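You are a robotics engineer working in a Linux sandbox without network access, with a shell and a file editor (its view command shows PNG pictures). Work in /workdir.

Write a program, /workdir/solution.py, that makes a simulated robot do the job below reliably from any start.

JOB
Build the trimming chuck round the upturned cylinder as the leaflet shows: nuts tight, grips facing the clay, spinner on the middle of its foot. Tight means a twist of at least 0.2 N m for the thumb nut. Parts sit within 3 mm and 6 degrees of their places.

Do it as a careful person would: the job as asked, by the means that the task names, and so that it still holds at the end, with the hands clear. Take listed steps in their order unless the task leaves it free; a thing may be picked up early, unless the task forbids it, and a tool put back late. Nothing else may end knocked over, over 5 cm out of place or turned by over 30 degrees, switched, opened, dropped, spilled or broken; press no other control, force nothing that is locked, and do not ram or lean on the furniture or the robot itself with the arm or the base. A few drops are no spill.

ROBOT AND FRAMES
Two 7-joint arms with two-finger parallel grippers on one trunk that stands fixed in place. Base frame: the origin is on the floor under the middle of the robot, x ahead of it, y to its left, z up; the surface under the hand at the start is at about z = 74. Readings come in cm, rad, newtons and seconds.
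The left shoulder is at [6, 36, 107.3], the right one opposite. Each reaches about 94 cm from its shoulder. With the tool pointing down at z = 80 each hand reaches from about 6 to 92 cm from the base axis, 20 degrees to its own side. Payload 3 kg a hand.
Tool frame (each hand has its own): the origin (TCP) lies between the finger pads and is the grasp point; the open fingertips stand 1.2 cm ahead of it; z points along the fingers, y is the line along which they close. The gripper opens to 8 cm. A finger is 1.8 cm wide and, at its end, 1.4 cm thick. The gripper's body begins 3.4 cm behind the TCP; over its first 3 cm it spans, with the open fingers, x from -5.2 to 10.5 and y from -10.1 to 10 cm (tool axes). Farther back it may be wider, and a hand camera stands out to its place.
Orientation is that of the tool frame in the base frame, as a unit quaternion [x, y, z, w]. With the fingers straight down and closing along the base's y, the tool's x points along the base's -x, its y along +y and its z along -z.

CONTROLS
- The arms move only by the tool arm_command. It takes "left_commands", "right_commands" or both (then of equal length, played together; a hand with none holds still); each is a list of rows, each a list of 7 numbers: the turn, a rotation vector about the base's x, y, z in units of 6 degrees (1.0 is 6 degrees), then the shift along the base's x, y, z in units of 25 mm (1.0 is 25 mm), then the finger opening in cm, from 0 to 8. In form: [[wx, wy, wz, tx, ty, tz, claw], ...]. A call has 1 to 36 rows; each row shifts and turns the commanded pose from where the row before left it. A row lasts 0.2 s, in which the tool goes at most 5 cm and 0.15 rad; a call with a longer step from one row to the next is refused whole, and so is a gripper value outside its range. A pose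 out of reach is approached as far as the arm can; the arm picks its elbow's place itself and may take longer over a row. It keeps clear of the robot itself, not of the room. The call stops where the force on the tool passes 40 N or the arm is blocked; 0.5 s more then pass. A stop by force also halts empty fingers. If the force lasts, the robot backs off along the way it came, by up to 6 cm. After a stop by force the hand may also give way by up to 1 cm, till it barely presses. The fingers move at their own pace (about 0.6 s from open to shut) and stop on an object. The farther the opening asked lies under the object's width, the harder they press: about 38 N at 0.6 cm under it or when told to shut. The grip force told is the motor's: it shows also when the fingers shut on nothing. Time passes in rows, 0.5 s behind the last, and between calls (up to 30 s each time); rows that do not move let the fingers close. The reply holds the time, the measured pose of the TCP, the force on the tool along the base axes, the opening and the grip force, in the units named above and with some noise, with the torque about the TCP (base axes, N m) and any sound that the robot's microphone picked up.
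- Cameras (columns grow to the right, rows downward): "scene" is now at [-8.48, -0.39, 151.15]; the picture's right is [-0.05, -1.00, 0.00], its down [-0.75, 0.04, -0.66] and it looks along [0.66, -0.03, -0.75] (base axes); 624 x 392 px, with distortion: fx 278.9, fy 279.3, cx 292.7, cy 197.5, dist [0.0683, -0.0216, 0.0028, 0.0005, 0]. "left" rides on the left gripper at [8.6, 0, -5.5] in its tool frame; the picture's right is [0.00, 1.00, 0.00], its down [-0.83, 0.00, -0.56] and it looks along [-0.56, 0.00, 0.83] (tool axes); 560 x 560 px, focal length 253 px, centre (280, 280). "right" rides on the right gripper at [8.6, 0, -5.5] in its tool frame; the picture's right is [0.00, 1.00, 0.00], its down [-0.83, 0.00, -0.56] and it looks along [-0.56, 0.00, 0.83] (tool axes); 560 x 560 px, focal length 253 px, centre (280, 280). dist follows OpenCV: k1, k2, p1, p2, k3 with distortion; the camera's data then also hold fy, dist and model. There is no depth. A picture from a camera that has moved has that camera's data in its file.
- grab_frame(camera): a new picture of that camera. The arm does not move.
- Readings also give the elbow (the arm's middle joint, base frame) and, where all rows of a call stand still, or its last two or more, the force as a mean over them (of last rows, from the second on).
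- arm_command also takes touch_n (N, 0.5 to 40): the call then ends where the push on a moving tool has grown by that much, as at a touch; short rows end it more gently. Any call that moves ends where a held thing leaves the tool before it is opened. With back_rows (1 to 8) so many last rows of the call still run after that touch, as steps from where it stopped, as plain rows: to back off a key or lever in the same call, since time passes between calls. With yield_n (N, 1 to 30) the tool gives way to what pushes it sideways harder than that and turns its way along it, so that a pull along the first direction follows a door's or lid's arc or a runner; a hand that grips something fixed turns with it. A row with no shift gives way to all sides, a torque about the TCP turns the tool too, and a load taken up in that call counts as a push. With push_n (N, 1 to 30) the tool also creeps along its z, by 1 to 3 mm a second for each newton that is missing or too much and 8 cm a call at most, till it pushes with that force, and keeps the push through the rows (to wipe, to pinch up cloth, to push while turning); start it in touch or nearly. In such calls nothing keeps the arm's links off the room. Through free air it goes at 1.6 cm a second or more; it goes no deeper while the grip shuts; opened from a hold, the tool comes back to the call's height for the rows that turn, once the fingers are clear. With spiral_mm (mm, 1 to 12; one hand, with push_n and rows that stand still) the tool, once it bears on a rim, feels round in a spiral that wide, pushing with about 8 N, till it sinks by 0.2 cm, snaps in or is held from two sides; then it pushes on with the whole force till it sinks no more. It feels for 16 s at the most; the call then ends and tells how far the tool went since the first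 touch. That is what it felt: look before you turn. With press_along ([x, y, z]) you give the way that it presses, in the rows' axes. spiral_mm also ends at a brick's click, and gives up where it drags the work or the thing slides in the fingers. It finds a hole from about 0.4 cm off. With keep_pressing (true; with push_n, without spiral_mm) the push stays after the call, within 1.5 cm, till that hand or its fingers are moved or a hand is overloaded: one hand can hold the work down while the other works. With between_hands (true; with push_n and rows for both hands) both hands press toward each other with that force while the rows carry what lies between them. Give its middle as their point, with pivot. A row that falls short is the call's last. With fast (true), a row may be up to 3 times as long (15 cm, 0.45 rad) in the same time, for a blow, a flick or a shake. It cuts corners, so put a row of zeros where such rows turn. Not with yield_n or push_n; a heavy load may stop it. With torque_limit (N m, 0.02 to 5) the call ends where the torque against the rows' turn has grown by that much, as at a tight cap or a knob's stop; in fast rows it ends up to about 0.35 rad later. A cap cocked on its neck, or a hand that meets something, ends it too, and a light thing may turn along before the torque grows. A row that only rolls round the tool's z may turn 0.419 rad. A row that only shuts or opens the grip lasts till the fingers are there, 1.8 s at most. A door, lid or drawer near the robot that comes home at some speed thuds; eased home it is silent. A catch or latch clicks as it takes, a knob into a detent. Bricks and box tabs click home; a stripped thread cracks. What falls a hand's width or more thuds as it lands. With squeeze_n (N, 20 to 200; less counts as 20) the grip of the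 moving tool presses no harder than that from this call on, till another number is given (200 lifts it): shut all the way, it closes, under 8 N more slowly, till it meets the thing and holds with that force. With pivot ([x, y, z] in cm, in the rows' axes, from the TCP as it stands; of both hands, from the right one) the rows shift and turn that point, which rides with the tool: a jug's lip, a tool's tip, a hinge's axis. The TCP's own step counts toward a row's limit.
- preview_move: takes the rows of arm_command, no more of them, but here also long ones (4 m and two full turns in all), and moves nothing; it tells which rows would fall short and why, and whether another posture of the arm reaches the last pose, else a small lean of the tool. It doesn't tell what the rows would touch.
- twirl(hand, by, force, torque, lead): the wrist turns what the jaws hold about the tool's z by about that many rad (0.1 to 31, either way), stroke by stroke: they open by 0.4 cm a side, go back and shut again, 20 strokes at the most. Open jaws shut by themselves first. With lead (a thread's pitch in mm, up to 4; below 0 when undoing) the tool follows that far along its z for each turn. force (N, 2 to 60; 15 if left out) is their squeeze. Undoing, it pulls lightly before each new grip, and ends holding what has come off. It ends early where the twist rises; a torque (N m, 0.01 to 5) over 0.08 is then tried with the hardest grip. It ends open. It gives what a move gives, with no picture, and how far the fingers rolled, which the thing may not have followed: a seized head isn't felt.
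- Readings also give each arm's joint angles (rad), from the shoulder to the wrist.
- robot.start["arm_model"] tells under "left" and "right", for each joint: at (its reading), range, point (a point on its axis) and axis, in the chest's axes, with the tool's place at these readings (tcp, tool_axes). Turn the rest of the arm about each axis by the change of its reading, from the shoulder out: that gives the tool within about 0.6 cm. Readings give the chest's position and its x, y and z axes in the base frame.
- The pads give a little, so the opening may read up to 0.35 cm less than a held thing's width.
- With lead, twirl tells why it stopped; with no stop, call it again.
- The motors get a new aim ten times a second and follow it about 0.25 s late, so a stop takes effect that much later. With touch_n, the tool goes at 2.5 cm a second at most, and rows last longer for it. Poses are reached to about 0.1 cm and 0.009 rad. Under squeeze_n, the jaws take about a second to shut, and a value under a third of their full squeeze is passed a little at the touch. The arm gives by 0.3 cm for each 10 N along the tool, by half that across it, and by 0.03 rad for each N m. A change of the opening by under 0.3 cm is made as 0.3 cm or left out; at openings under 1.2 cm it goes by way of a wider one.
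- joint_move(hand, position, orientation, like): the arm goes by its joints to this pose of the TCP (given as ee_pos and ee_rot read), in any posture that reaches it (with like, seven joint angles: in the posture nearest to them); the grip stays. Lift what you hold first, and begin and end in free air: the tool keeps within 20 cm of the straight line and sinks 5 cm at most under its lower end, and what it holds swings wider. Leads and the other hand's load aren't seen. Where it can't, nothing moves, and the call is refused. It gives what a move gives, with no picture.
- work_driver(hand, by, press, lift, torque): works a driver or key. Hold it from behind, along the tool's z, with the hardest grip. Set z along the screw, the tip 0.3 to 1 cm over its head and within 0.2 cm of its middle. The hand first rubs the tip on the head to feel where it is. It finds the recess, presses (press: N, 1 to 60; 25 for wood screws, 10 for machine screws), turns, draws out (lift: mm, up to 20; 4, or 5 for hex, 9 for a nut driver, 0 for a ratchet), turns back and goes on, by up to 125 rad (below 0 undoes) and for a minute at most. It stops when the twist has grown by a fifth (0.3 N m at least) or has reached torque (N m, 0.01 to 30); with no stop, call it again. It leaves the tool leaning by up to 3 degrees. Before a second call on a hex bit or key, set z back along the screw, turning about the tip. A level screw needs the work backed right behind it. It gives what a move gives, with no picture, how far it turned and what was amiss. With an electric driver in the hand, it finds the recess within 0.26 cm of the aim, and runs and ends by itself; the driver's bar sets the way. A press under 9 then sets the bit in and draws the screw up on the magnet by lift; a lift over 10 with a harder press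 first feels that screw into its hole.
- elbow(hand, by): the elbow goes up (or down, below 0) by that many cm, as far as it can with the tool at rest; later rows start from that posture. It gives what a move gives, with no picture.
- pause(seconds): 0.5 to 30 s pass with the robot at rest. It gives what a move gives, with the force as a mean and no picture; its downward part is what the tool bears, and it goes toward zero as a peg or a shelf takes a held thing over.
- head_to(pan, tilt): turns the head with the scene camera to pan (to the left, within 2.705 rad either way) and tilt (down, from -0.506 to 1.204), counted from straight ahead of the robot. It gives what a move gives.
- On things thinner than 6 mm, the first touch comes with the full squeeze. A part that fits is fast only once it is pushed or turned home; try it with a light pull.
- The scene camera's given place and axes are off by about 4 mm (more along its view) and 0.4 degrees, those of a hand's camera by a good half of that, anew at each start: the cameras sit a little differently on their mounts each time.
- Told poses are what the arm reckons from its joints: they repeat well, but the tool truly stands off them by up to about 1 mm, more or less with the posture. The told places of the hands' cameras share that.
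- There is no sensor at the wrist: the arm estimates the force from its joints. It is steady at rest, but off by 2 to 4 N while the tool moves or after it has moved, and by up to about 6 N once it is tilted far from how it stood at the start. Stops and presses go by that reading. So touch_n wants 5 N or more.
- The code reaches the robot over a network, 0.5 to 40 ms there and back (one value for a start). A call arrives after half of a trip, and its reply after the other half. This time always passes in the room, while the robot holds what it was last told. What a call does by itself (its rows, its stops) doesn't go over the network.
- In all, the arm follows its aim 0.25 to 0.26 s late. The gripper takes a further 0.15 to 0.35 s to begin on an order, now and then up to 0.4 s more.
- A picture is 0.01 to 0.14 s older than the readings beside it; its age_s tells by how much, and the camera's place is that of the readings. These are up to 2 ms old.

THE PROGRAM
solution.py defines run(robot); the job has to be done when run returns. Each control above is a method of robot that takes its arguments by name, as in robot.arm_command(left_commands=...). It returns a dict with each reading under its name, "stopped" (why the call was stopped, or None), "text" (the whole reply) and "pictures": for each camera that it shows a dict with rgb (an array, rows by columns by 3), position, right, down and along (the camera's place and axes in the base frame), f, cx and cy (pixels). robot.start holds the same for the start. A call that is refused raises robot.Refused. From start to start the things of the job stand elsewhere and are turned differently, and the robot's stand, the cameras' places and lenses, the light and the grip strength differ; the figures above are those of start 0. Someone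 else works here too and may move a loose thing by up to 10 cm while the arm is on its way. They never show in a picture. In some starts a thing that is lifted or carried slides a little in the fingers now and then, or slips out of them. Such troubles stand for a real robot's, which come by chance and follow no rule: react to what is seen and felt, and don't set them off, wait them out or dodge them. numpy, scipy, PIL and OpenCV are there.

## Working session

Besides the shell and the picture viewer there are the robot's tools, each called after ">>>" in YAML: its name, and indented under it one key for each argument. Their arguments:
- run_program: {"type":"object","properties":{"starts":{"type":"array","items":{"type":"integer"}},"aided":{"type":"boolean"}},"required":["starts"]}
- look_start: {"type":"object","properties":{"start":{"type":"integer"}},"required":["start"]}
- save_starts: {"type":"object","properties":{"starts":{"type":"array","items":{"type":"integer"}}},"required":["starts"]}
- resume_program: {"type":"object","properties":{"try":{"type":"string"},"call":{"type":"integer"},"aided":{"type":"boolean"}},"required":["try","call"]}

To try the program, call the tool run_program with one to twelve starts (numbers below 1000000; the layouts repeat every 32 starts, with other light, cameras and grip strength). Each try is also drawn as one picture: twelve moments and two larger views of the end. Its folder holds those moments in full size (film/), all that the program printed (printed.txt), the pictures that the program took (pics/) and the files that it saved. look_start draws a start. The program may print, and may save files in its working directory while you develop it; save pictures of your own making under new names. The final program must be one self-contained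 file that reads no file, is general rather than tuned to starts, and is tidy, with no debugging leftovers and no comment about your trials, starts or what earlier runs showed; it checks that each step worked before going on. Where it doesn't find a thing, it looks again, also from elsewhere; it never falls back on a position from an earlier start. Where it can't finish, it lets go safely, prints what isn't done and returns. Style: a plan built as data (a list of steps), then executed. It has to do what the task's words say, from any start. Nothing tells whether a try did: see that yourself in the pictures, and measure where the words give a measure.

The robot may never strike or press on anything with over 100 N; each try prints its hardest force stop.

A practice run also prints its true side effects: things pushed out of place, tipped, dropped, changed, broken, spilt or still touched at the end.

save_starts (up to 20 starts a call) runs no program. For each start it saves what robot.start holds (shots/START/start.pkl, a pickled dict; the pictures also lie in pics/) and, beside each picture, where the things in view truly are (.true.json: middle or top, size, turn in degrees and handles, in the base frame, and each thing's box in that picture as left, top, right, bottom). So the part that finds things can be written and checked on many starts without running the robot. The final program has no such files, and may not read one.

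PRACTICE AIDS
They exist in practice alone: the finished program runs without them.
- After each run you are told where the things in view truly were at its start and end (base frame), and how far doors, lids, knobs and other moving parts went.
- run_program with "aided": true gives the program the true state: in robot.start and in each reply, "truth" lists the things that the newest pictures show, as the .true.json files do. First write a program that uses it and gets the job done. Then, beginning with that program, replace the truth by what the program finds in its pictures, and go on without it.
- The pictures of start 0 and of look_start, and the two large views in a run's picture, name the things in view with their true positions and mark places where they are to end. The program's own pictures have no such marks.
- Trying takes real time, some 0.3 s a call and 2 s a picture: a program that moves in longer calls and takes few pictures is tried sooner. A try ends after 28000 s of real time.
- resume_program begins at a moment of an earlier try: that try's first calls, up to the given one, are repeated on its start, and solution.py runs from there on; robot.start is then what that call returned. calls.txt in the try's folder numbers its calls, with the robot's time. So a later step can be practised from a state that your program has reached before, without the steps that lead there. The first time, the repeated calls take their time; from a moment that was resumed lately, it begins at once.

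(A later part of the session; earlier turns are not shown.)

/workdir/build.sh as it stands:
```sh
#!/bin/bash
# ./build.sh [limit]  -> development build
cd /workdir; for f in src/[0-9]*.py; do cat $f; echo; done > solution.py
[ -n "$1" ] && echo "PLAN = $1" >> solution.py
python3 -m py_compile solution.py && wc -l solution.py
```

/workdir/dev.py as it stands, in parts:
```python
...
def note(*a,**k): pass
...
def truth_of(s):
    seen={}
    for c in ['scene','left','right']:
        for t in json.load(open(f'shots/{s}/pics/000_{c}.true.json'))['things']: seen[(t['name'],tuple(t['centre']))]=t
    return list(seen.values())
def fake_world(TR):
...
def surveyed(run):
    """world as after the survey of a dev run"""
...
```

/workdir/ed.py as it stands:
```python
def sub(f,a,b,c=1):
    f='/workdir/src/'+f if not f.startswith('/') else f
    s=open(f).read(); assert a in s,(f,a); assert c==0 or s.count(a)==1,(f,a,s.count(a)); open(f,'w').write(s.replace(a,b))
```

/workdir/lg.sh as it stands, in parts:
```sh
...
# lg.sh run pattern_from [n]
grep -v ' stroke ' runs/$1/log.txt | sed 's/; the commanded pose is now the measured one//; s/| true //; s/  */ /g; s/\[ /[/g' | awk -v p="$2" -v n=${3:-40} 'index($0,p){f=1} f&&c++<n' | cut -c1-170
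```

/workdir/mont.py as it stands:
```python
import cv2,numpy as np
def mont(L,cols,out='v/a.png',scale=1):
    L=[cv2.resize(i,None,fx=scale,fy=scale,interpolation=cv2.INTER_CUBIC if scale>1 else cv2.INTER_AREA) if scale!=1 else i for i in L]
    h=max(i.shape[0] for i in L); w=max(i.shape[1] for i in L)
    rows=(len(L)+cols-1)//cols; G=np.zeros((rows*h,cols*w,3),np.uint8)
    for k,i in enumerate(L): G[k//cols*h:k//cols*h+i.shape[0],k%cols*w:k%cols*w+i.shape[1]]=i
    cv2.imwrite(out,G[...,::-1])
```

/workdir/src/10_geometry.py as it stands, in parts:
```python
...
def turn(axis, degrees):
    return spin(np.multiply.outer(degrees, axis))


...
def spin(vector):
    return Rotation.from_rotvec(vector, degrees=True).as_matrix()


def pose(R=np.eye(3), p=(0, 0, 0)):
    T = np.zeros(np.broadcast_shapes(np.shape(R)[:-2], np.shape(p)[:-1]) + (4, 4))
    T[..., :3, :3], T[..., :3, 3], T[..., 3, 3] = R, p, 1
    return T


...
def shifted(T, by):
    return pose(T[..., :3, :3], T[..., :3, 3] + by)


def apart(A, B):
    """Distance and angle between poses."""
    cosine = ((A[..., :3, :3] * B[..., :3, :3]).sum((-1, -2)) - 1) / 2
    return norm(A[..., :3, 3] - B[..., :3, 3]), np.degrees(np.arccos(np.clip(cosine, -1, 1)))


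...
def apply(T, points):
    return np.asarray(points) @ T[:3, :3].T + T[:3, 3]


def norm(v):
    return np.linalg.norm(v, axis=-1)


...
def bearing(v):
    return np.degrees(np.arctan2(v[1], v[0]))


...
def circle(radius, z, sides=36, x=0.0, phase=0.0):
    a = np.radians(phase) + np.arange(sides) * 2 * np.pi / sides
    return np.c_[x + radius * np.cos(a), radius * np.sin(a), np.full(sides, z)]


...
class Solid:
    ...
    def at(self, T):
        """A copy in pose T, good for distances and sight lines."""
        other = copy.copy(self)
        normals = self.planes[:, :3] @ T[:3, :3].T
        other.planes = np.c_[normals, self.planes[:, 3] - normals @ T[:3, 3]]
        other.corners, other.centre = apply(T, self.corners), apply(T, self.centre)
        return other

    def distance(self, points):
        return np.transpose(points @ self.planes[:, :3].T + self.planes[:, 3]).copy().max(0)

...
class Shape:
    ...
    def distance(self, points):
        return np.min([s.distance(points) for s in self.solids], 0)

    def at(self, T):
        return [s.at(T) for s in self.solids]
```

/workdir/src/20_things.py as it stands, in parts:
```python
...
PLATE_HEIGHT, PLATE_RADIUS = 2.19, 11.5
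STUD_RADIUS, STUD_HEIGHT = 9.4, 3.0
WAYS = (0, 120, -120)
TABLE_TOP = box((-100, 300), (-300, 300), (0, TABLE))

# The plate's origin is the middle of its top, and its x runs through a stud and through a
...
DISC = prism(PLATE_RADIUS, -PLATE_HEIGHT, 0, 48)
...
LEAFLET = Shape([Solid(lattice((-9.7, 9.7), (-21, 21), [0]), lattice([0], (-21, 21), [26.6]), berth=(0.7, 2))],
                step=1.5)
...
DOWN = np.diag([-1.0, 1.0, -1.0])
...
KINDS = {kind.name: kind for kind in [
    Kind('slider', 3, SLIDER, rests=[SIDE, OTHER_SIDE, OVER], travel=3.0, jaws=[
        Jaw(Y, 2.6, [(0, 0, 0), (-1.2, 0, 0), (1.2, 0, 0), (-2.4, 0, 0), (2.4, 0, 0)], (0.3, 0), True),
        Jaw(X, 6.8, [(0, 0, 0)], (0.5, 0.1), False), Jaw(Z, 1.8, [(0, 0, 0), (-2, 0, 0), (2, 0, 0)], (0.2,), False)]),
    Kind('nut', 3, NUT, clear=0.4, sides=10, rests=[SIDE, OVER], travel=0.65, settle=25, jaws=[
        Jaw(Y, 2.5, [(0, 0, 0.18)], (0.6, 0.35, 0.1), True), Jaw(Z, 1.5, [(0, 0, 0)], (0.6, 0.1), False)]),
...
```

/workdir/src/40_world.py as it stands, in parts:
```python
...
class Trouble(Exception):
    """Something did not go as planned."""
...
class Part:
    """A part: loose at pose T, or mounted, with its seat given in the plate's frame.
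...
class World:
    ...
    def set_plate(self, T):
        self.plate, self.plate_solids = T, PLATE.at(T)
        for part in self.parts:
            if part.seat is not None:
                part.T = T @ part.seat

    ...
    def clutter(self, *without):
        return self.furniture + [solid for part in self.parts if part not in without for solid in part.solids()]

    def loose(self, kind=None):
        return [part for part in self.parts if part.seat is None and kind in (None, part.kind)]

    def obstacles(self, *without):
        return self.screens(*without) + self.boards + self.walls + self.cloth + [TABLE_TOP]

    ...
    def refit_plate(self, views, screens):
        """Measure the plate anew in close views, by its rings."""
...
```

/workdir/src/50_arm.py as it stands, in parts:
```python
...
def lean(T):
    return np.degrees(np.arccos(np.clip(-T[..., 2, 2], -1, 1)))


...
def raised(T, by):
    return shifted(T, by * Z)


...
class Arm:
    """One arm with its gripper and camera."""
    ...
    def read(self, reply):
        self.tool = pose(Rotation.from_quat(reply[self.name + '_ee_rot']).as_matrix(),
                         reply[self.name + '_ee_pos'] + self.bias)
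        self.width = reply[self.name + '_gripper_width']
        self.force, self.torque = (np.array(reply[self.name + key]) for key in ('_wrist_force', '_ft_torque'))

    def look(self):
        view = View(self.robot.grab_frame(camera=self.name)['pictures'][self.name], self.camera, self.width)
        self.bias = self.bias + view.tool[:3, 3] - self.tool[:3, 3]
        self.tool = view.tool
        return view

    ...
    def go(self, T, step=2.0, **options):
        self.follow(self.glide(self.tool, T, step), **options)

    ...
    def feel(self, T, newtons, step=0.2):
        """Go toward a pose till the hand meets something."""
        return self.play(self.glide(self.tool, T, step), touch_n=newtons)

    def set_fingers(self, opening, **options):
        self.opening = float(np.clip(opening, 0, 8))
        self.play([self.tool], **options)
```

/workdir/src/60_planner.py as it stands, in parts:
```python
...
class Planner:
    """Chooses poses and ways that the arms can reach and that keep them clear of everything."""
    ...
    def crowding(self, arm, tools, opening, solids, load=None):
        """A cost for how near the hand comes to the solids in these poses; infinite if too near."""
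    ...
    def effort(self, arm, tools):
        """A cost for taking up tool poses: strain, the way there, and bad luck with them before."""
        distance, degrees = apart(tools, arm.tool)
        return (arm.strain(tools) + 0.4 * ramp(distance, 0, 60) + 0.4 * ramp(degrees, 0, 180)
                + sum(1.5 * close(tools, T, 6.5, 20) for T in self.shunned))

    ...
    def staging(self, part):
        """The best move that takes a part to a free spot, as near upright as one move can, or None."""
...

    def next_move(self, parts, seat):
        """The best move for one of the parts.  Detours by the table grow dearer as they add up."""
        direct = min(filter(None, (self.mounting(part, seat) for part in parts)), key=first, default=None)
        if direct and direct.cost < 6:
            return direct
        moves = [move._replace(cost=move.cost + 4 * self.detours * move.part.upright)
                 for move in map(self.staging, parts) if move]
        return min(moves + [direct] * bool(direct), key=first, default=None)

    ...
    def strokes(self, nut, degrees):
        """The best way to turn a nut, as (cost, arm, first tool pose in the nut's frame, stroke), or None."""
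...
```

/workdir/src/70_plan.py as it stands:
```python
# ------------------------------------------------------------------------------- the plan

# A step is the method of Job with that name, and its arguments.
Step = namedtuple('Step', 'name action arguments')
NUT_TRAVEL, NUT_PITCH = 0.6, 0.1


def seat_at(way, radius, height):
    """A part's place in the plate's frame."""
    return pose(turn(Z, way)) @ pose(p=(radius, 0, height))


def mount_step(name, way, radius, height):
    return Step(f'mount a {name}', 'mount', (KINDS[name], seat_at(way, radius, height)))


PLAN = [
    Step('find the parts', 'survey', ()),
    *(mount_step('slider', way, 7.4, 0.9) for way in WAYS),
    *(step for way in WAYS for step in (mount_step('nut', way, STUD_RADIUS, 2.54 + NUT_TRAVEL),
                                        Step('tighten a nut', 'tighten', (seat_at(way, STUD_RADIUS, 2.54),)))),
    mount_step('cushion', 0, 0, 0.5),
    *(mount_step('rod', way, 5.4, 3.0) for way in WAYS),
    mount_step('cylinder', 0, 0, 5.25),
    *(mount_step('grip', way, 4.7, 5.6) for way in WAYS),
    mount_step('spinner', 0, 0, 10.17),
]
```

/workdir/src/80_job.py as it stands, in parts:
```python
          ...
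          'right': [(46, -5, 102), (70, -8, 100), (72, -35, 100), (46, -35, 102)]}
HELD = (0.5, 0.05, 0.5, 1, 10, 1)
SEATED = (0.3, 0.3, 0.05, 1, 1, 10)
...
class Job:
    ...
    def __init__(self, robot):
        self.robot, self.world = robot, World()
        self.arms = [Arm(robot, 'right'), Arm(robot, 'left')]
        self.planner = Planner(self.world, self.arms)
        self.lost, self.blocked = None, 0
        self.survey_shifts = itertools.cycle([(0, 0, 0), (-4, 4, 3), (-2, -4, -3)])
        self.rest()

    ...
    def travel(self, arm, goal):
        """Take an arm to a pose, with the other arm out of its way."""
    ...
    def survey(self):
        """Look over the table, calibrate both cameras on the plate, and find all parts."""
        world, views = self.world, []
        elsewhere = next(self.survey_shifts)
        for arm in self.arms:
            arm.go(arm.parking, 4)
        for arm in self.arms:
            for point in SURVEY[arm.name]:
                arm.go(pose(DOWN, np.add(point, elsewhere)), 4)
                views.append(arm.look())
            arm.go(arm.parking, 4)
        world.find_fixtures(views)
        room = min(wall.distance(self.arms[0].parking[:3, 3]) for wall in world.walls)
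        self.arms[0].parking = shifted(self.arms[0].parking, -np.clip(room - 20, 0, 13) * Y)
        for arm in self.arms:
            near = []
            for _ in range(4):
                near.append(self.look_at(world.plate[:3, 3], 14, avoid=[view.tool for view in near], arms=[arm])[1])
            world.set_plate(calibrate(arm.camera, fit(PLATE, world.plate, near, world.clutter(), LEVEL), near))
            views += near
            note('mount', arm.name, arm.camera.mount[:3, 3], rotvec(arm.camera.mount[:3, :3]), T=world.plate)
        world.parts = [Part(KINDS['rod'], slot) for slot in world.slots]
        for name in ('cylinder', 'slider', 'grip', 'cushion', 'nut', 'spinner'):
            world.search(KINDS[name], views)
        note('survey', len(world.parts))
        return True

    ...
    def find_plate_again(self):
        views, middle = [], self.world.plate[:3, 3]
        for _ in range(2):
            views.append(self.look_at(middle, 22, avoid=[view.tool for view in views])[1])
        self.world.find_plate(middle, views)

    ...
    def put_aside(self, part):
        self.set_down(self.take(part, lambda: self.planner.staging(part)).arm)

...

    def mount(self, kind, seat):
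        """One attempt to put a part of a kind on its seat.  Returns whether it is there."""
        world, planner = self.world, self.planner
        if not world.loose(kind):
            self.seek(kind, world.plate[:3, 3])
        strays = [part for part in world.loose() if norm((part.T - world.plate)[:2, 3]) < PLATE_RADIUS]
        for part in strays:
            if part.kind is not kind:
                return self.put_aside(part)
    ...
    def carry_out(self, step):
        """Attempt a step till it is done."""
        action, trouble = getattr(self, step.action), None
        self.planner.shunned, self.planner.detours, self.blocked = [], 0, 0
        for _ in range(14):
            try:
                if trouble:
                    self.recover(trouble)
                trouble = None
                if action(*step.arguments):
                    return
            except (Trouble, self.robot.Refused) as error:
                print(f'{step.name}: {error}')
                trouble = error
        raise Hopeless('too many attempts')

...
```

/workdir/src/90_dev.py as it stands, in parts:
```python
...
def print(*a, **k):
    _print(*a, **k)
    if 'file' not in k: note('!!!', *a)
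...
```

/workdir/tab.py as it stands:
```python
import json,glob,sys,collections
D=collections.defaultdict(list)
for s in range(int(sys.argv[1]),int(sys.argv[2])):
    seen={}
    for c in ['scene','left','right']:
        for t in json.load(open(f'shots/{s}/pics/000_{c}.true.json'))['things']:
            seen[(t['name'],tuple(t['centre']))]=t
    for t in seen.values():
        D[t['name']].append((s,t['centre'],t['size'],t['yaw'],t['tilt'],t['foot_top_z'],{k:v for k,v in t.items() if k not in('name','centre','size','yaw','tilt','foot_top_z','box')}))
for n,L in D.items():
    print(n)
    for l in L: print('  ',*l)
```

```bash
cd /workdir && cat dev.py; cat t15.py; python3 tab.py 0 16 2>/dev/null | head -40
```

```text
import glob,pickle,json,time,sys,os
for f in sorted(glob.glob('/workdir/src/[0-8]*.py')): exec(compile(open(f).read(),f,'exec'))
from mont import mont
def note(*a,**k): pass
np.set_printoptions(precision=2,suppress=True,linewidth=200)
def load(path):
    L=pickle.load(open(path,'rb')); cams={'left':Camera(),'right':Camera()}
    for l in L: l['view']=View(l['pic'],cams[l['cam']],l['read'][l['cam']+'_gripper_width'])
    return L,cams
def truth(L): return list({(t['name'],tuple(t['centre'])):t for l in L for t in l['truth']}.values())
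def draw(view,items,centre=None,r=None,size=400,screens=(),meas=True):
    if centre is None: c=np.array([279.5,279.5]); r=280
    else:
        c,z=view.project(np.array(centre)); r=r*view.f/z
    k=size/(2*r); M=np.array([[k,0,size/2-k*c[0]],[0,k,size/2-k*c[1]]])
    im=cv2.warpAffine(view.rgb,M,(size,size),flags=cv2.INTER_CUBIC).clip(0,255).astype(np.uint8)
    for shape,T in items:
        e=trace(shape,T,view,screens)
        if len(e.points)==0: continue
        for p,o,s in zip(e.pixels,e.outline,e.sort):
            q=(M[:,:2]@p+M[:,2])*16; cv2.circle(im,(int(q[0]),int(q[1])),14,(0,255,0) if o else (255,0,255) if s>1 else (0,255,255),-1,cv2.LINE_AA,4)
    return im
def label(im,t): cv2.putText(im,t,(3,14),0,.45,(255,255,255),1,cv2.LINE_AA); return im
SH=dict(slider=SLIDER,nut=NUT,rod=ROD,grip=GRIP,spinner=SPINNER,cushion=CUSHION,cyl=CYLINDER)
def kind_of(n): return ([k for k in SH if k in n]+[None])[0]
def calibrated(f):
    L,cams=load(f); t=[t for t in truth(L) if 'plate' in t['name']][0]; P={}
    for h in cams:
        V=[l['view'] for l in L if l['cam']==h and l['tag'] in('plate','stud')]
        if V: P[h]=calibrate(cams[h],pose(turn(Z,t['yaw']+90),t['centre'][:2]+[TABLE+PLATE_HEIGHT]),V)
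    return L,cams,P
def truth_of(s):
    seen={}
    for c in ['scene','left','right']:
        for t in json.load(open(f'shots/{s}/pics/000_{c}.true.json'))['things']: seen[(t['name'],tuple(t['centre']))]=t
    return list(seen.values())
def fake_world(TR):
    w=World(); pl=[t for t in TR if 'plate' in t['name']][0]
    TR=list(TR)
    if sum('rod' in t['name'] for t in TR)<3:
        b=max([t for t in TR if 'board' in t['name']],key=lambda t:t['centre'][1]); r=[t for t in TR if 'rod' in t['name']][0]; TR.remove(r); B=pose(turn(Z,wrap(r['yaw'],90)),b['centre'][:2]+[74.9])
        TR+=[dict(r,centre=list((B@q)[:3,3])) for q in ROD_SLOTS]
    rods=sorted([np.array(t['centre']) for t in TR if 'rod' in t['name']],key=lambda p:p[1])
    yaw=bearing(rods[2]-rods[0])-90; B=pose(turn(Z,yaw),rods[1])@pose(p=(-10,0,-3))
    lx=min((66,71),key=lambda v:abs(v-B[0,3])); ly=B[1,3]-26.5
    w.boards=BOARD.at(B)+BOARD.at(pose(p=(lx,ly-26.5,74.9))); w.furniture=[s.at(B) for s in [RACK]+PEGS]+LEAFLET.at(pose(p=(lx+25.5,ly,74)))
    w.leaflet=w.furniture[-1]; w.walls=[box((lx+34.5,300),(-300,300),(0,300),berth=(1,3)),box((-100,300),(-300,ly-70),(0,300),berth=(1,4))]
    w.cloth=[Solid(circle(10,73,12)+[lx-1,ly+56,0],circle(7,79,12)+[lx-1,ly+56,0],berth=(-1.2,1))]
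    w.set_plate(pose(turn(Z,pl['yaw']+90),pl['centre'][:2]+[TABLE+PLATE_HEIGHT]))
    for t in TR:
        k=[KINDS[n] for n in KINDS if n in t['name'] and 'board' not in t['name']]
        if not k: continue
        k=k[0]; c=np.array(t['centre']); R=turn(Z,t['yaw']+(18 if k.name=='nut' else 0))
        if t['tilt']>60: R=R@turn(X,90)
        elif t['tilt']:
            a=circle(k.shape.radius,0,48); h=w.ground(c+a); e=unit(np.cross((h-h.mean())@a,Z)); R=turn(e,t['tilt'])@R
        w.parts.append(Part(k,pose(R,c)))
    return w
def pics(run):
    """views of a dev run by number, with cameras calibrated as in the run"""
    L={}; cams={'left':Camera(),'right':Camera()}
    with open(f'runs/{run}/pics.pkl','rb') as f:
        while True:
            try: d=pickle.load(f)
            except EOFError: break
            L[d['n']]=d
    for l in open(f'runs/{run}/log.txt'):
        w=l.replace('[',' ').replace(']',' ').split()
        if len(w)>10 and w[3]=='mount' and w[4] in cams: v=np.array(w[5:11],float); cams[w[4]].mount=pose(spin(v[3:]),v[:3])
    for n in range(1,9): View(L[n]['pic'],cams[L[n]['cam']],8)
    def view(n): 
        v=View(L[n]['pic'],cams[L[n]['cam']],L[n]['width']); v.truth=L[n]['truth']; return v
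    view.count=len(L)
    return view
def surveyed(run):
    """world as after the survey of a dev run"""
    V=pics(run); views=[V(k) for k in range(1,17)]; w=World(); w.find_fixtures(views[:8])
    w.parts=[Part(KINDS['rod'],s) for s in w.slots]
    for name in ('cylinder','slider','grip','cushion','nut','spinner'): w.search(KINDS[name],views)
    arms=[Arm(None,'right'),Arm(None,'left')]
    for a in arms: a.tool=a.parking; a.width=8
    return w,Planner(w,arms),V
exec(open('dev.py').read())
def simulate(w,tag):
    arms=[Arm(None,'left'),Arm(None,'right')]
    for a in arms: a.tool=a.parking; a.width=8
    arms[1].parking=shifted(arms[1].parking,-np.clip(min(q.distance(arms[1].parking[:3,3]) for q in w.walls)-20,0,13)*Y)
    pl=Planner(w,arms); out=[]; t00=time.time()
    def goto(a,T):
        try: n=len(pl.route(a,T))
        except Trouble: out.append('NOROUTE')
        a.tool=T
    for st in PLAN[1:]:
        st=namedtuple('S','action kind seat')(st.action,st.name.split()[-1],st.arguments[-1])
        kind=KINDS[st.kind]; t0=time.time()
        if st.action=='tighten':
            r=pl.strokes(raised(last.T,-.6),2300)
            out.append('NOSTROKE' if r is None else f"~{r[1].name[0]}{lean(r[2]):.0f}/{r[3]}"); last.seat=st.seat; w.set_plate(w.plate); continue
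        for n in range(4):
            loose=[p for p in w.parts if p.kind is kind and p.seat is None]
            pl.detours=n; m=pl.next_move(loose,st.seat)
            if m is None: out.append(f'FAIL {kind.name} {[p.T[:3,3] for p in loose]}'); p=loose[0]; p.seat=st.seat; w.set_plate(w.plate); last=p; break
            a,p=m.arm,m.part
            c,lk=pl.lookout(a,p.T[:3,3],9,(p,))
            if lk is None: out.append('NOLOOK')
            else: goto(a,lk)
            a.opening=a.width=m.opening
            goto(a,backed(m.pick,5)); a.tool=raised(m.pick,4)
            place=m.place if m.final else pl.setting_down(a,p,m.held,m.width)[1]
            w.parts.remove(p); a.load=Part(kind,m.held); a.width=m.width
            goto(a,raised(place,kind.travel+3)); a.load=None; w.parts.append(p)
            out.append(f"{kind.name[:3] if m.final else 'STAGE'}.{a.name[0]}{lean(m.pick):.0f}>{lean(place):.0f}({m.cost:.0f})"+(f'[{time.time()-t0:.0f}s]' if time.time()-t0>10 else ''))
            p.T=place@m.held
            if m.final: p.seat=inverse(w.plate)@raised(p.T,-kind.gap); w.set_plate(w.plate); last=p; break
            R=align(kind.lying(p.T)[1],Z)@p.T[:3,:3]; p.T=pose(R,[*p.T[:2,3],74+kind.height(R)])
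        else: out.append('LOOP'); p.seat=st.seat; w.set_plate(w.plate); last=p
    print(tag,f'{time.time()-t00:.0f}s',' '.join(out),flush=True)
if __name__=='__main__':
    for s in [int(a) for a in sys.argv[1:]]: simulate(fake_world(truth_of(s)),s)
chuck plate
   0 [69.5, 2.0, 76.6] [23.0, 22.9, 5.2] -93.0 0 [74.0, 79.2] {}
   1 [70.3, 4.0, 76.6] [23.0, 22.9, 5.2] -88.0 0 [74.0, 79.2] {}
   2 [66.4, 9.0, 76.6] [23.0, 22.9, 5.2] -98.0 0 [74.0, 79.2] {}
   3 [68.1, 19.9, 76.6] [23.0, 22.9, 5.2] -86.0 0 [74.0, 79.2] {}
   4 [65.5, 13.0, 76.6] [23.0, 22.9, 5.2] -90.0 0 [74.0, 79.2] {}
   5 [65.3, 2.0, 76.6] [23.0, 22.9, 5.2] -85.0 0 [74.0, 79.2] {}
   6 [64.4, 16.5, 76.6] [23.0, 22.9, 5.2] -88.0 0 [74.0, 79.2] {}
   7 [72.3, 4.1, 76.6] [23.0, 22.9, 5.2] -94.0 0 [74.0, 79.2] {}
   8 [65.5, -7.0, 76.6] [23.0, 22.9, 5.2] -90.0 0 [74.0, 79.2] {}
   9 [71.7, 17.7, 76.6] [23.0, 22.9, 5.2] -96.0 0 [74.0, 79.2] {}
   10 [65.8, -0.6, 76.6] [23.0, 22.9, 5.2] -89.0 0 [74.0, 79.2] {}
   11 [70.2, 20.5, 76.6] [23.0, 22.9, 5.2] -89.0 0 [74.0, 79.2] {}
   12 [67.9, 11.2, 76.6] [23.0, 22.9, 5.2] -94.0 0 [74.0, 79.2] {}
   13 [66.0, 13.4, 76.6] [23.0, 22.9, 5.2] -97.0 0 [74.0, 79.2] {}
   14 [70.5, 13.0, 76.6] [23.0, 22.9, 5.2] -90.0 0 [74.0, 79.2] {}
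   15 [73.0, 1.3, 76.6] [23.0, 22.9, 5.2] -92.0 0 [74.0, 79.2] {}
chuck slider
   0 [52.2, 39.7, 74.9] [6.8, 2.6, 1.8] 20.0 0 [74.0, 75.8] {}
   0 [71.0, 29.5, 75.8] [6.8, 2.6, 1.8] 0.0 0 [74.9, 76.7] {}
   0 [81.2, 42.5, 75.4] [6.8, 2.6, 1.8] 104.0 9 [74.0, 76.9] {}
   1 [91.2, 38.5, 74.9] [6.8, 2.6, 1.8] 44.0 0 [74.0, 75.8] {}
   1 [71.0, 29.5, 75.8] [6.8, 2.6, 1.8] 0.0 0 [74.9, 76.7] {}
   1 [65.3, 23.8, 75.8] [6.8, 2.6, 1.8] -13.0 0 [74.9, 76.7] {}
   2 [89.8, 34.2, 74.9] [6.8, 2.6, 1.8] 29.0 0 [74.0, 75.8] {}
   2 [66.0, 34.5, 75.8] [6.8, 2.6, 1.8] 0.0 0 [74.9, 76.7] {}
   2 [65.8, 50.9, 74.9] [6.8, 2.6, 1.8] -179.0 0 [74.0, 75.8] {}
   3 [37.4, 51.7, 74.9] [6.8, 2.6, 1.8] -83.0 0 [74.0, 75.8] {}
   3 [66.0, 44.5, 75.8] [6.8, 2.6, 1.8] 0.0 0 [74.9, 76.7] {}
   3 [49.6, 41.9, 74.9] [6.8, 2.6, 1.8] 107.0 0 [74.0, 75.8] {}
   4 [46.1, 47.4, 74.9] [6.8, 2.6, 1.8] 36.0 0 [74.0, 75.8] {}
   4 [66.0, 39.5, 75.8] [6.8, 2.6, 1.8] 0.0 0 [74.9, 76.7] {}
   4 [65.8, 46.0, 75.8] [6.8, 2.6, 1.8] -47.0 0 [74.9, 76.7] {}
   5 [54.9, 40.7, 75.7] [6.8, 2.6, 1.8] 99.0 13 [74.0, 77.3] {}
   5 [66.0, 29.5, 75.8] [6.8, 2.6, 1.8] 0.0 0 [74.9, 76.7] {}
   5 [76.5, 46.8, 74.9] [6.8, 2.6, 1.8] 83.0 0 [74.0, 75.8] {}
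   6 [67.3, 50.6, 75.8] [6.8, 2.6, 1.8] 167.0 0 [74.9, 76.7] {}
   6 [66.0, 44.5, 75.8] [6.8, 2.6, 1.8] 0.0 0 [74.9, 76.7] {}
   6 [48.5, 35.4, 74.9] [6.8, 2.6, 1.8] -7.0 0 [74.0, 75.8] {}
   7 [53.2, 18.3, 74.9] [6.8, 2.6, 1.8] 25.0 0 [74.0, 75.8] {}
```

```bash
cd /workdir && cat > y1.py <<'E'
exec(open('dev.py').read())
w=fake_world(truth_of(15)); 
arms=[Arm(None,'right'),Arm(None,'left')]
for a in arms: a.tool=a.parking; a.width=8
pl=Planner(w,arms); P0=w.plate.copy(); w.parts=[]; F=w.furniture[-1]
for dx in (-4,-2,0,1,2,3,4):
    w.furniture[-1]=LEAFLET.at(pose(p=(71+25.5+max(dx,0)+1,3,74)))[0]; w.walls=[]
    w.set_plate(shifted(P0,dx*X)); N=w.plate@seat_at(0,9.4,2.54)
    r=pl.strokes(N,2300); r2=pl.strokes(N,24)
    print(dx, norm((N[:3,3]-arms[1].shoulder)[:2]).round(1), r and (round(r[0],1),round(lean(r[2])),r[3]), r2 and (round(r2[0],1),round(lean(r2[2])),r2[3]))
for s in range(16):
    w=fake_world(truth_of(s)); 
    d=sorted((round(norm(apply(p.T,p.kind.shape.corners)[:,:2]-w.plate[:2,3]).min()-11.5,1),p.kind.name,round(bearing((p.T-w.plate)[:,3]))) for p in w.parts)
    print(s,[(float(a),b,c) for a,b,c in d[:3]], round(min(b.distance(w.plate[:3,3]*[1,1,0]+74.5*Z) for b in w.boards)-11.5,1))
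E
python3 y1.py
```

```text
-4 80.4 (np.float64(4.1), 8, 132) (np.float64(1.1), 8, 48)
-2 82.2 (np.float64(6.8), 16, 96) (np.float64(2.3), 12, 36)
0 84.0 (np.float64(10.0), 16, 36) (np.float64(3.7), 16, 36)
1 85.0 (np.float64(11.0), 20, 36) (np.float64(4.7), 20, 36)
2 85.9 (np.float64(12.3), 24, 48) (np.float64(6.0), 24, 36)
3 86.8 (np.float64(13.6), 28, 48) (np.float64(7.7), 28, 36)
4 87.7 (np.float64(15.3), 32, 48) (np.float64(9.6), 32, 36)
0 [(3.2, 'nut', 100), (3.4, 'cylinder', -100), (6.1, 'grip', -66)] 3.5
1 [(4.2, 'grip', -66), (6.4, 'slider', 104), (9.5, 'rod', 61)] 3.5
2 [(8.1, 'nut', 82), (9.0, 'rod', 63), (11.3, 'grip', -95)] 3.5
3 [(4.2, 'cushion', -79), (7.5, 'rod', 66), (7.9, 'grip', -98)] 2.6
4 [(3.0, 'grip', -114), (10.3, 'rod', 62), (13.2, 'cushion', -108)] 4.5
5 [(5.3, 'grip', -112), (5.7, 'cylinder', -74), (11.3, 'rod', 63)] 3.5
6 [(2.6, 'nut', 79), (5.9, 'cylinder', -89), (9.9, 'slider', 130)] 3.0
7 [(2.5, 'grip', -88), (3.6, 'grip', -64), (6.7, 'nut', 115)] 3.4
8 [(1.6, 'nut', 99), (5.2, 'cylinder', -57), (10.3, 'rod', 62)] 4.5
9 [(7.9, 'grip', -70), (8.9, 'rod', 68), (13.6, 'slider', 95)] 4.4
10 [(2.1, 'slider', 95), (3.8, 'grip', -109), (5.8, 'slider', 153)] 3.1
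11 [(2.8, 'slider', 83), (7.9, 'grip', -67), (8.2, 'rod', 58)] 2.0
12 [(3.2, 'grip', 168), (4.4, 'grip', -96), (5.2, 'nut', 119)] 2.7
13 [(5.9, 'cushion', -78), (8.2, 'nut', 129), (9.7, 'rod', 63)] 4.1
14 [(2.3, 'grip', -111), (2.6, 'slider', 157), (9.8, 'rod', 61)] 3.7
15 [(10.9, 'rod', 70), (13.7, 'grip', -81), (15.5, 'slider', 94)] 2.8
```

```bash
cd /workdir && for s in 17 18 19; do echo "--- $s"; grep -e '!!!' -e STOP -e ' home ' -e ' lag' -e SOUND runs/023_start$s/log.txt | sed 's/; the commanded pose is now the measured one//; s/  */ /g' | grep -v 'sank and' | cut -c1-120; grep ' follow ' runs/023_start$s/log.txt | awk '$6<0.5' | cut -c1-120; done
```

```text
--- 17
[117s c60 p21] home slider 0.71 [ 0.02 -0.03 0.01] [-0.07 0.11 -0.38] | at [78.89 1.13 77.03] yaw -1 tilt 0
[152s c84 p26] home slider 0.63 [ 0.02 -0.04 0.01] [-0.86 -0.55 0.03] | at [67.83 7.67 77.03] yaw 120 tilt 1
[189s c108 p31] home slider 0.81 [ 0.01 -0.1 0.01] [ 0.25 -0.12 0.07] | at [67.7 -5.27 77.06] yaw -120 tilt 0
[226s c139 p37] home nut 0.91 [-0.08 0.05 0.02] [-0.09 -0.3 0.09] | at [80.79 1.21 79.27] yaw -36 tilt 0
[495s c265 p41] lag 23 
[531s c295 p47] home nut 0.96 [-0.05 0.03 0.02] [-0.18 -0.03 1.29] | at [66.86 9.53 79.31] yaw 49 tilt 0
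[742s c375 p51] lag 23 
[774s c399 p56] home nut 0.96 [0.07 0.05 0.01] [-0.25 0.41 0.1 ] | at [66.74 -6.68 79.3 ] yaw -48 tilt 1
[988s c479 p60] lag 24 
[1030s c504 p65] home cushion 0.61 [-0. -0. 0.01] [ 0.08 -0.62 -2.12] | at [71.4 1.51 76.69] yaw -3 tilt 1
[1049s c518 p68] STOP stopped in row 5 (left hand): the held thing left the tool 
[1049s c518 p68] !!! mount a rod: the left arm did not get there: stopped in row 5 (left hand): the held thing left the 
[1084s c547 p74] home rod 0.48 [0.09 0.04 0. ] [-0.04 0.01 -0.28] | at [76.91 1.35 79.12] yaw -1 tilt 0
[1113s c570 p79] home rod 0.61 [ 0.12 -0.02 -0. ] [ 0.05 0.04 -0.29] | at [68.93 6.12 79.13] yaw 29 tilt 0
[1143s c594 p84] home rod 0.46 [ 0.12 -0.04 0. ] [-0.05 -0. 1.14] | at [68.75 -3.25 79.15] yaw -30 tilt 0
[1178s c619 p89] home cylinder 0.56 [ 0.04 0.03 -0.01] [ 0.07 -0.14 -0.41] | at [71.46 1.54 81.45] yaw -17 tilt 0
[1215s c645 p94] home grip -0.08 [-0.01 0.04 0. ] [ 0.01 -0.02 0.07] | at [76.1 1.46 81.79] yaw -1 tilt 0
[1218s c647 p95] home grip 1.01 [-0. 0.01 0.01] [ 0.2 -0.37 0.33] | at [76.12 1.48 81.79] yaw -1 tilt 0
[1259s c673 p100] home grip 0.6 [ 0.06 -0.12 -0. ] [ 0.01 0. -0.5 ] | at [69.18 5.51 81.79] yaw 118 tilt 0
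[1336s c718 p108] home grip 0.9 [0.05 0.02 0. ] [-1.07 0.8 0.13] | at [69.03 -2.5 81.78] yaw -121 tilt 1
[1342s c722 p110] !!! mount a spinner: the spinner is not where it was 
[1374s c750 p116] home spinner 0.96 [ 0.05 0.05 -0.03] [-1.34 0.91 -0.42] | at [71.44 1.58 86.3 ] yaw -2 tilt 2
[1378s c751 p116] !!! t 1378 calls 751 pics 116 real 2146 cpu 72 elbow -43.81 
[1150s c597 p85] follow cylinder 0.46 0.04 1.2 | at [ 88.71 -20.98  78.23] yaw 3 tilt 0
[1152s c599 p86] follow cylinder 0.45 0.04 3.62 | at [ 88.67 -20.98  78.23] yaw 7 tilt 0
[1342s c722 p110] follow spinner 0.2 0.0 2.37 | at [ 71.47 -28.43  75.61] yaw 0 tilt 0
--- 18
[114s c62 p21] home slider 0.87 [ 0.08 -0.01 0.01] [ 0.05 0.63 -0.33] | at [75.4 -4.14 77.23] yaw -2 tilt 1
[202s c108 p30] home slider 0.92 [0.04 0.03 0.01] [ 0.04 0.14 -0.06] | at [64.43 2.75 77.21] yaw 118 tilt 0
[243s c133 p35] home slider 0.84 [0.03 0.03 0.01] [-0.44 0.16 0.07] | at [ 64.05 -10.14 77.24] yaw -122 tilt 0
[280s c158 p40] home nut 0.95 [-0.08 0.01 0.01] [-0.06 -0.47 -0.2 ] | at [77.29 -4.07 79.41] yaw -2 tilt 0
[581s c318 p44] lag 25 
[614s c343 p49] home nut 0.99 [-0.06 -0.01 0.02] [-0.05 -0.19 0.49] | at [63.47 4.44 79.44] yaw 47 tilt 0
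[829s c423 p53] lag 24 
[858s c446 p58] home nut 0.99 [0.06 0.04 0.01] [-0.16 0.46 0.53] | at [ 63.13 -11.77 79.44] yaw -13 tilt 1
[1072s c525 p62] lag 23 
[1122s c554 p69] home cushion 0.62 [ 0.01 -0. 0. ] [ 0.38 -0.23 -1.19] | at [67.98 -3.73 76.76] yaw 72 tilt 0
[1166s c587 p75] home rod 0.25 [-0.07 -0.01 -0. ] [ 0.03 -0.03 0.15] | at [73.31 -4. 79.31] yaw -2 tilt 0
[1200s c615 p81] home rod 0.52 [0.07 0.07 0. ] [-0.07 0.08 0.24] | at [65.47 1. 79.28] yaw 29 tilt 0
[1238s c645 p87] home rod 0.39 [-0.07 0.1 -0. ] [-0.02 -0.05 0.21] | at [65.06 -8.34 79.26] yaw -31 tilt 0
[1271s c670 p92] home cylinder 0.52 [-0.05 -0.05 0.01] [ 0.05 -0.04 0.65] | at [67.92 -3.8 81.53] yaw -1 tilt 0
[1312s c696 p97] home grip 0.55 [0.04 0.02 0.01] [-0.02 -0.05 -0.12] | at [72.7 -3.89 81.87] yaw -2 tilt 0
[1392s c741 p105] home grip 0.79 [0.05 0.04 0.02] [ 0.82 0.46 -0.08] | at [65.79 0.39 81.84] yaw 118 tilt 1
[1488s c787 p114] home grip 0.73 [0.06 0.05 0.01] [-1.2 0.77 0.22] | at [65.58 -7.68 81.9 ] yaw -121 tilt 1
[1515s c809 p119] home spinner 0.92 [ 0.03 0.05 -0.03] [-1.47 0.98 -0.54] | at [67.95 -3.75 86.45] yaw -2 tilt 2
[1518s c810 p119] !!! t 1518 calls 810 pics 119 real 2350 cpu 112 elbow -49.19 
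--- 19
[116s c62 p21] home slider 0.63 [0.02 0.03 0.01] [-0.26 -0.18 -0.09] | at [71.15 2.83 76.97] yaw -1 tilt 1
[152s c86 p26] home slider 0.65 [0.01 0.02 0.01] [-0.55 -0.2 -0.58] | at [60.11 9.38 76.99] yaw 118 tilt 1
[189s c110 p31] home slider 0.74 [ 0.02 -0.04 0. ] [-0.46 0.18 -0.2 ] | at [59.93 -3.51 76.97] yaw -121 tilt 1
[220s c134 p36] home nut 0.95 [0.04 0.06 0.02] [-0.36 0.29 -0.75] | at [73.16 2.83 79.23] yaw -38 tilt 0
[436s c214 p40] lag 24 
[476s c225 p43] !!! mount a nut: the nut is not where it was 
[542s c272 p52] home nut 0.92 [-0.04 0.04 0.01] [-0.06 -0.08 -0.76] | at [59.09 11.15 79.23] yaw -26 tilt 0
[752s c352 p56] lag 24 
[841s c402 p66] SOUND heard thud 
[841s c402 p66] STOP stopped in row 7 (left hand): the held thing left the tool 
[841s c402 p66] !!! mount a nut: the left arm did not get there: stopped in row 7 (left hand): the held thing left the t
[886s c439 p73] home nut 0.95 [0. 0.07 0.01] [-0.76 0.07 -1.08] | at [58.84 -5.07 79.22] yaw -50 tilt 1
[1100s c518 p77] lag 23 
[1145s c542 p82] home cushion 0.62 [0.05 0.05 0.01] [-0.08 0.13 0.27] | at [63.76 2.96 76.57] yaw -106 tilt 0
[1178s c570 p90] home rod 0.44 [-0.02 -0.02 0. ] [0.08 0.13 0.46] | at [69.09 2.83 79.08] yaw -0 tilt 0
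[1184s c574 p92] !!! mount a rod: the rod is not where it was 
[1227s c610 p99] home rod 0.18 [-0.05 0.04 -0. ] [ 0.01 -0.1 -0.26] | at [60.99 7.65 79.07] yaw 29 tilt 0
[1259s c634 p104] home rod 0.43 [-0.1 0.01 -0. ] [-0.07 -0.05 -0. ] | at [60.8 -1.74 79.03] yaw 59 tilt 0
[1294s c659 p109] home cylinder 0.68 [ 0.07 -0.01 0.01] [ 0.03 -0.21 1.67] | at [63.71 3.02 81.35] yaw 1 tilt 0
[1333s c685 p114] home grip 0.58 [0.03 0.03 0.01] [ 0. -0.07 0.39] | at [68.37 3.01 81.73] yaw -0 tilt 0
[1373s c711 p119] home grip 0.87 [-0.01 -0.03 0.03] [-1.02 -0.53 -0.11] | at [61.36 7.11 81.74] yaw 119 tilt 1
[1420s c737 p124] home grip 0.92 [ 0.04 -0.06 0. ] [-1.58 0.96 -0.02] | at [61.27 -1.04 81.7 ] yaw -121 tilt 2
[1451s c761 p129] home spinner 0.94 [ 0.05 0.13 -0.03] [-1.34 0.86 -0.66] | at [63.77 3.17 86.24] yaw -2 tilt 2
[1454s c762 p129] !!! t 1454 calls 762 pics 129 real 2197 cpu 120 elbow -46.09 
[476s c225 p43] follow nut -0.58 2.33 90.0 | at [82.67 29.92 75.22] yaw -70 tilt 90
[1148s c544 p83] follow rod 0.44 0.36 11.06 | at [39.88  3.93 77.33] yaw -0 tilt 11
[1151s c548 p85] follow rod 0.4 0.38 10.92 | at [39.77  3.93 77.1 ] yaw -1 tilt 11
[1152s c550 p86] follow rod 0.41 0.28 2.55 | at [39.52  3.96 76.99] yaw -1 tilt 13
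[1154s c552 p87] follow rod 0.45 0.62 13.43 | at [40.14  3.9  77.  ] yaw -0 tilt 0
[1184s c574 p92] follow rod 0.24 0.19 0.64 | at [75.61 29.52 77.91] yaw 1 tilt 0
[1190s c580 p94] follow rod 0.43 0.04 0.1 | at [75.63 29.37 77.91] yaw -0 tilt 0
[1192s c582 p95] follow rod 0.35 0.22 0.59 | at [75.61 29.59 77.91] yaw 0 tilt 0
```

```bash
cd /workdir && cat > p1.py <<'E'
from ed import sub
sub('60_planner.py','''    def next_move(self, parts, seat):''','''    def remoteness(self, plate):
        """How far the farthest stud is from the shoulder that is nearer to it."""
        return np.min([norm((apply(plate, STUDS) - arm.shoulder)[:, :2]) for arm in self.arms], 0).max()

    def towing(self, length):
        """How to draw the plate nearer by a stud, which it trails: (arm, tool, shift, the plate's new pose), or None."""
        plate, solids, options = self.world.plate, self.world.obstacles(), []
        for stud, heading, arm, side in itertools.product(STUDS @ plate[:3, :3].T, range(120, 241, 10), self.arms, (90, -90)):
            shift = length * turn(Z, heading)[:, 0]
            twist = np.cross(stud, shift) / (STUD_RADIUS ** 2 + (2 / 3 * PLATE_RADIUS) ** 2)
            moved = pose(spin(np.degrees(twist)) @ plate[:3, :3], plate[:3, 3] + shift - np.cross(twist, stud))
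            tool = pose(turn(Z, heading + side) @ DOWN, plate[:3, 3] + stud + 2.1 * Z)
            if min(board.distance(apply(moved, DISC.corners)).min() for board in self.world.boards) > 0.6:
                options.append((self.remoteness(moved) + 0.3 * self.effort(arm, tool), arm, tool, shift, moved))
        for _, arm, tool, shift, moved in sorted(options, key=first):
            if self.crowding(arm, [tool, raised(tool, 3), shifted(tool, shift + STUD_HEIGHT * Z)], 3, solids) < np.inf:
                return arm, tool, shift, moved
        return None

    def next_move(self, parts, seat):''')
sub('20_things.py','''WAYS = (0, 120, -120)
''','''WAYS = (0, 120, -120)
STUDS = circle(STUD_RADIUS, 0, 3)
''')
sub('70_plan.py','''    Step('find the parts', 'survey', ()),
''','''    Step('find the parts', 'survey', ()),
    Step('have the plate within reach', 'draw_plate', ()),
''')
sub('80_job.py','''    def mount(self, kind, seat):''','''    def draw_plate(self):
        """If a stud is hard to reach, draw the plate a little nearer.  Returns whether nothing is left to do."""
        world, planner = self.world, self.planner
        length = PLATE_LEEWAY - norm((world.plate - self.first_plate)[:2, 3])
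        plan = length > 1.5 and planner.remoteness(world.plate) > EASY_REACH and planner.towing(length)
        if not plan:
            return True
        arm, tool, shift, moved = plan
        note('tow', arm.name, tool[:3, 3], shift, planner.remoteness(world.plate), planner.remoteness(moved), T=moved)
        for part in world.loose():
            if DISC.at(moved).distance(apply(part.T, part.kind.shape.corners)).min() < 1 and planner.staging(part):
                return self.put_aside(part)
        arm.opening, before = 3, world.plate
        self.travel(arm, raised(tool, 5))
        world.refit_plate([arm.look()], world.clutter())
        if arm.feel(shifted(tool, (world.plate - before)[:3, 3]), 8, 0.5):
            raise Trouble('the fingers met something by the stud')
        arm.set_fingers(0, squeeze_n=20)
        note('stud', arm.width, arm.force)
        if not 0.3 < arm.width < 0.9:
            raise Trouble('the fingers missed the stud')
        arm.go(shifted(arm.tool, shift), 0.3)
        note('towed', arm.tool[:3, 3], arm.force)
        arm.set_fingers(3)
        arm.go(raised(arm.tool, 5), 1)
        world.set_plate(moved)
        self.find_plate_again()
        note('found', planner.remoteness(world.plate), T=world.plate)
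        return False

    def mount(self, kind, seat):''')
sub('80_job.py','''        self.lost, self.blocked = None, 0
''','''        self.first_plate, self.lost, self.blocked = None, None, 0
''')
sub('80_job.py','''        world.parts = [Part(KINDS['rod'], slot) for slot in world.slots]
''','''        self.first_plate = world.plate
        world.parts = [Part(KINDS['rod'], slot) for slot in world.slots]
''')
sub('80_job.py','''HELD = (0.5''','''EASY_REACH, PLATE_LEEWAY = 81.5, 4.1
HELD = (0.5''')
sub('80_job.py','for _ in range(14):','for _ in range(24):')
E
python3 p1.py; cat > y2.py <<'E'
exec(open('dev.py').read())
for s in (7,15,'023_start16'):
    if isinstance(s,int):
        w=fake_world(truth_of(s)); arms=[Arm(None,'right'),Arm(None,'left')]
        for a in arms: a.tool=a.parking; a.width=8
        pl=Planner(w,arms)
    else: w,pl,V=surveyed(s)
    t=time.time(); arm,tool,shift,moved=pl.towing(4.1)
    print(s,arm.name,tool[:3,3],shift,pl.remoteness(w.plate),pl.remoteness(moved),apart(moved,w.plate),time.time()-t)
E
python3 y2.py
```

```text
7 left [68.18 12.55 78.29] [-3.55  2.05  0.  ] 82.3826321941687 78.71043658336556 (np.float64(3.5202824835164495), np.float64(8.392122244396099)) 0.03837132453918457
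15 right [68.59  9.6  78.29] [-3.55  2.05  0.  ] 84.04195215118517 80.20960146838235 (np.float64(3.5836858764797075), np.float64(7.952796284615471)) 0.036351919174194336
023_start16 left [73.96 11.67 78.17] [-3.55  2.05  0.  ] 88.09089952962572 84.43930888203839 (np.float64(3.540856575240078), np.float64(8.252978037748509)) 0.037339210510253906
```

```bash
cd /workdir && ./build.sh "PLAN[:3]
_dp = Job.draw_plate
def _dp2(self):
    global PLATE_LEEWAY
    PLATE_LEEWAY = 7.5 if self.first_plate[0, 3] < 72.6 else 4.5
    return _dp(self)
Job.draw_plate = _dp2"
```

```text
1885 solution.py
```

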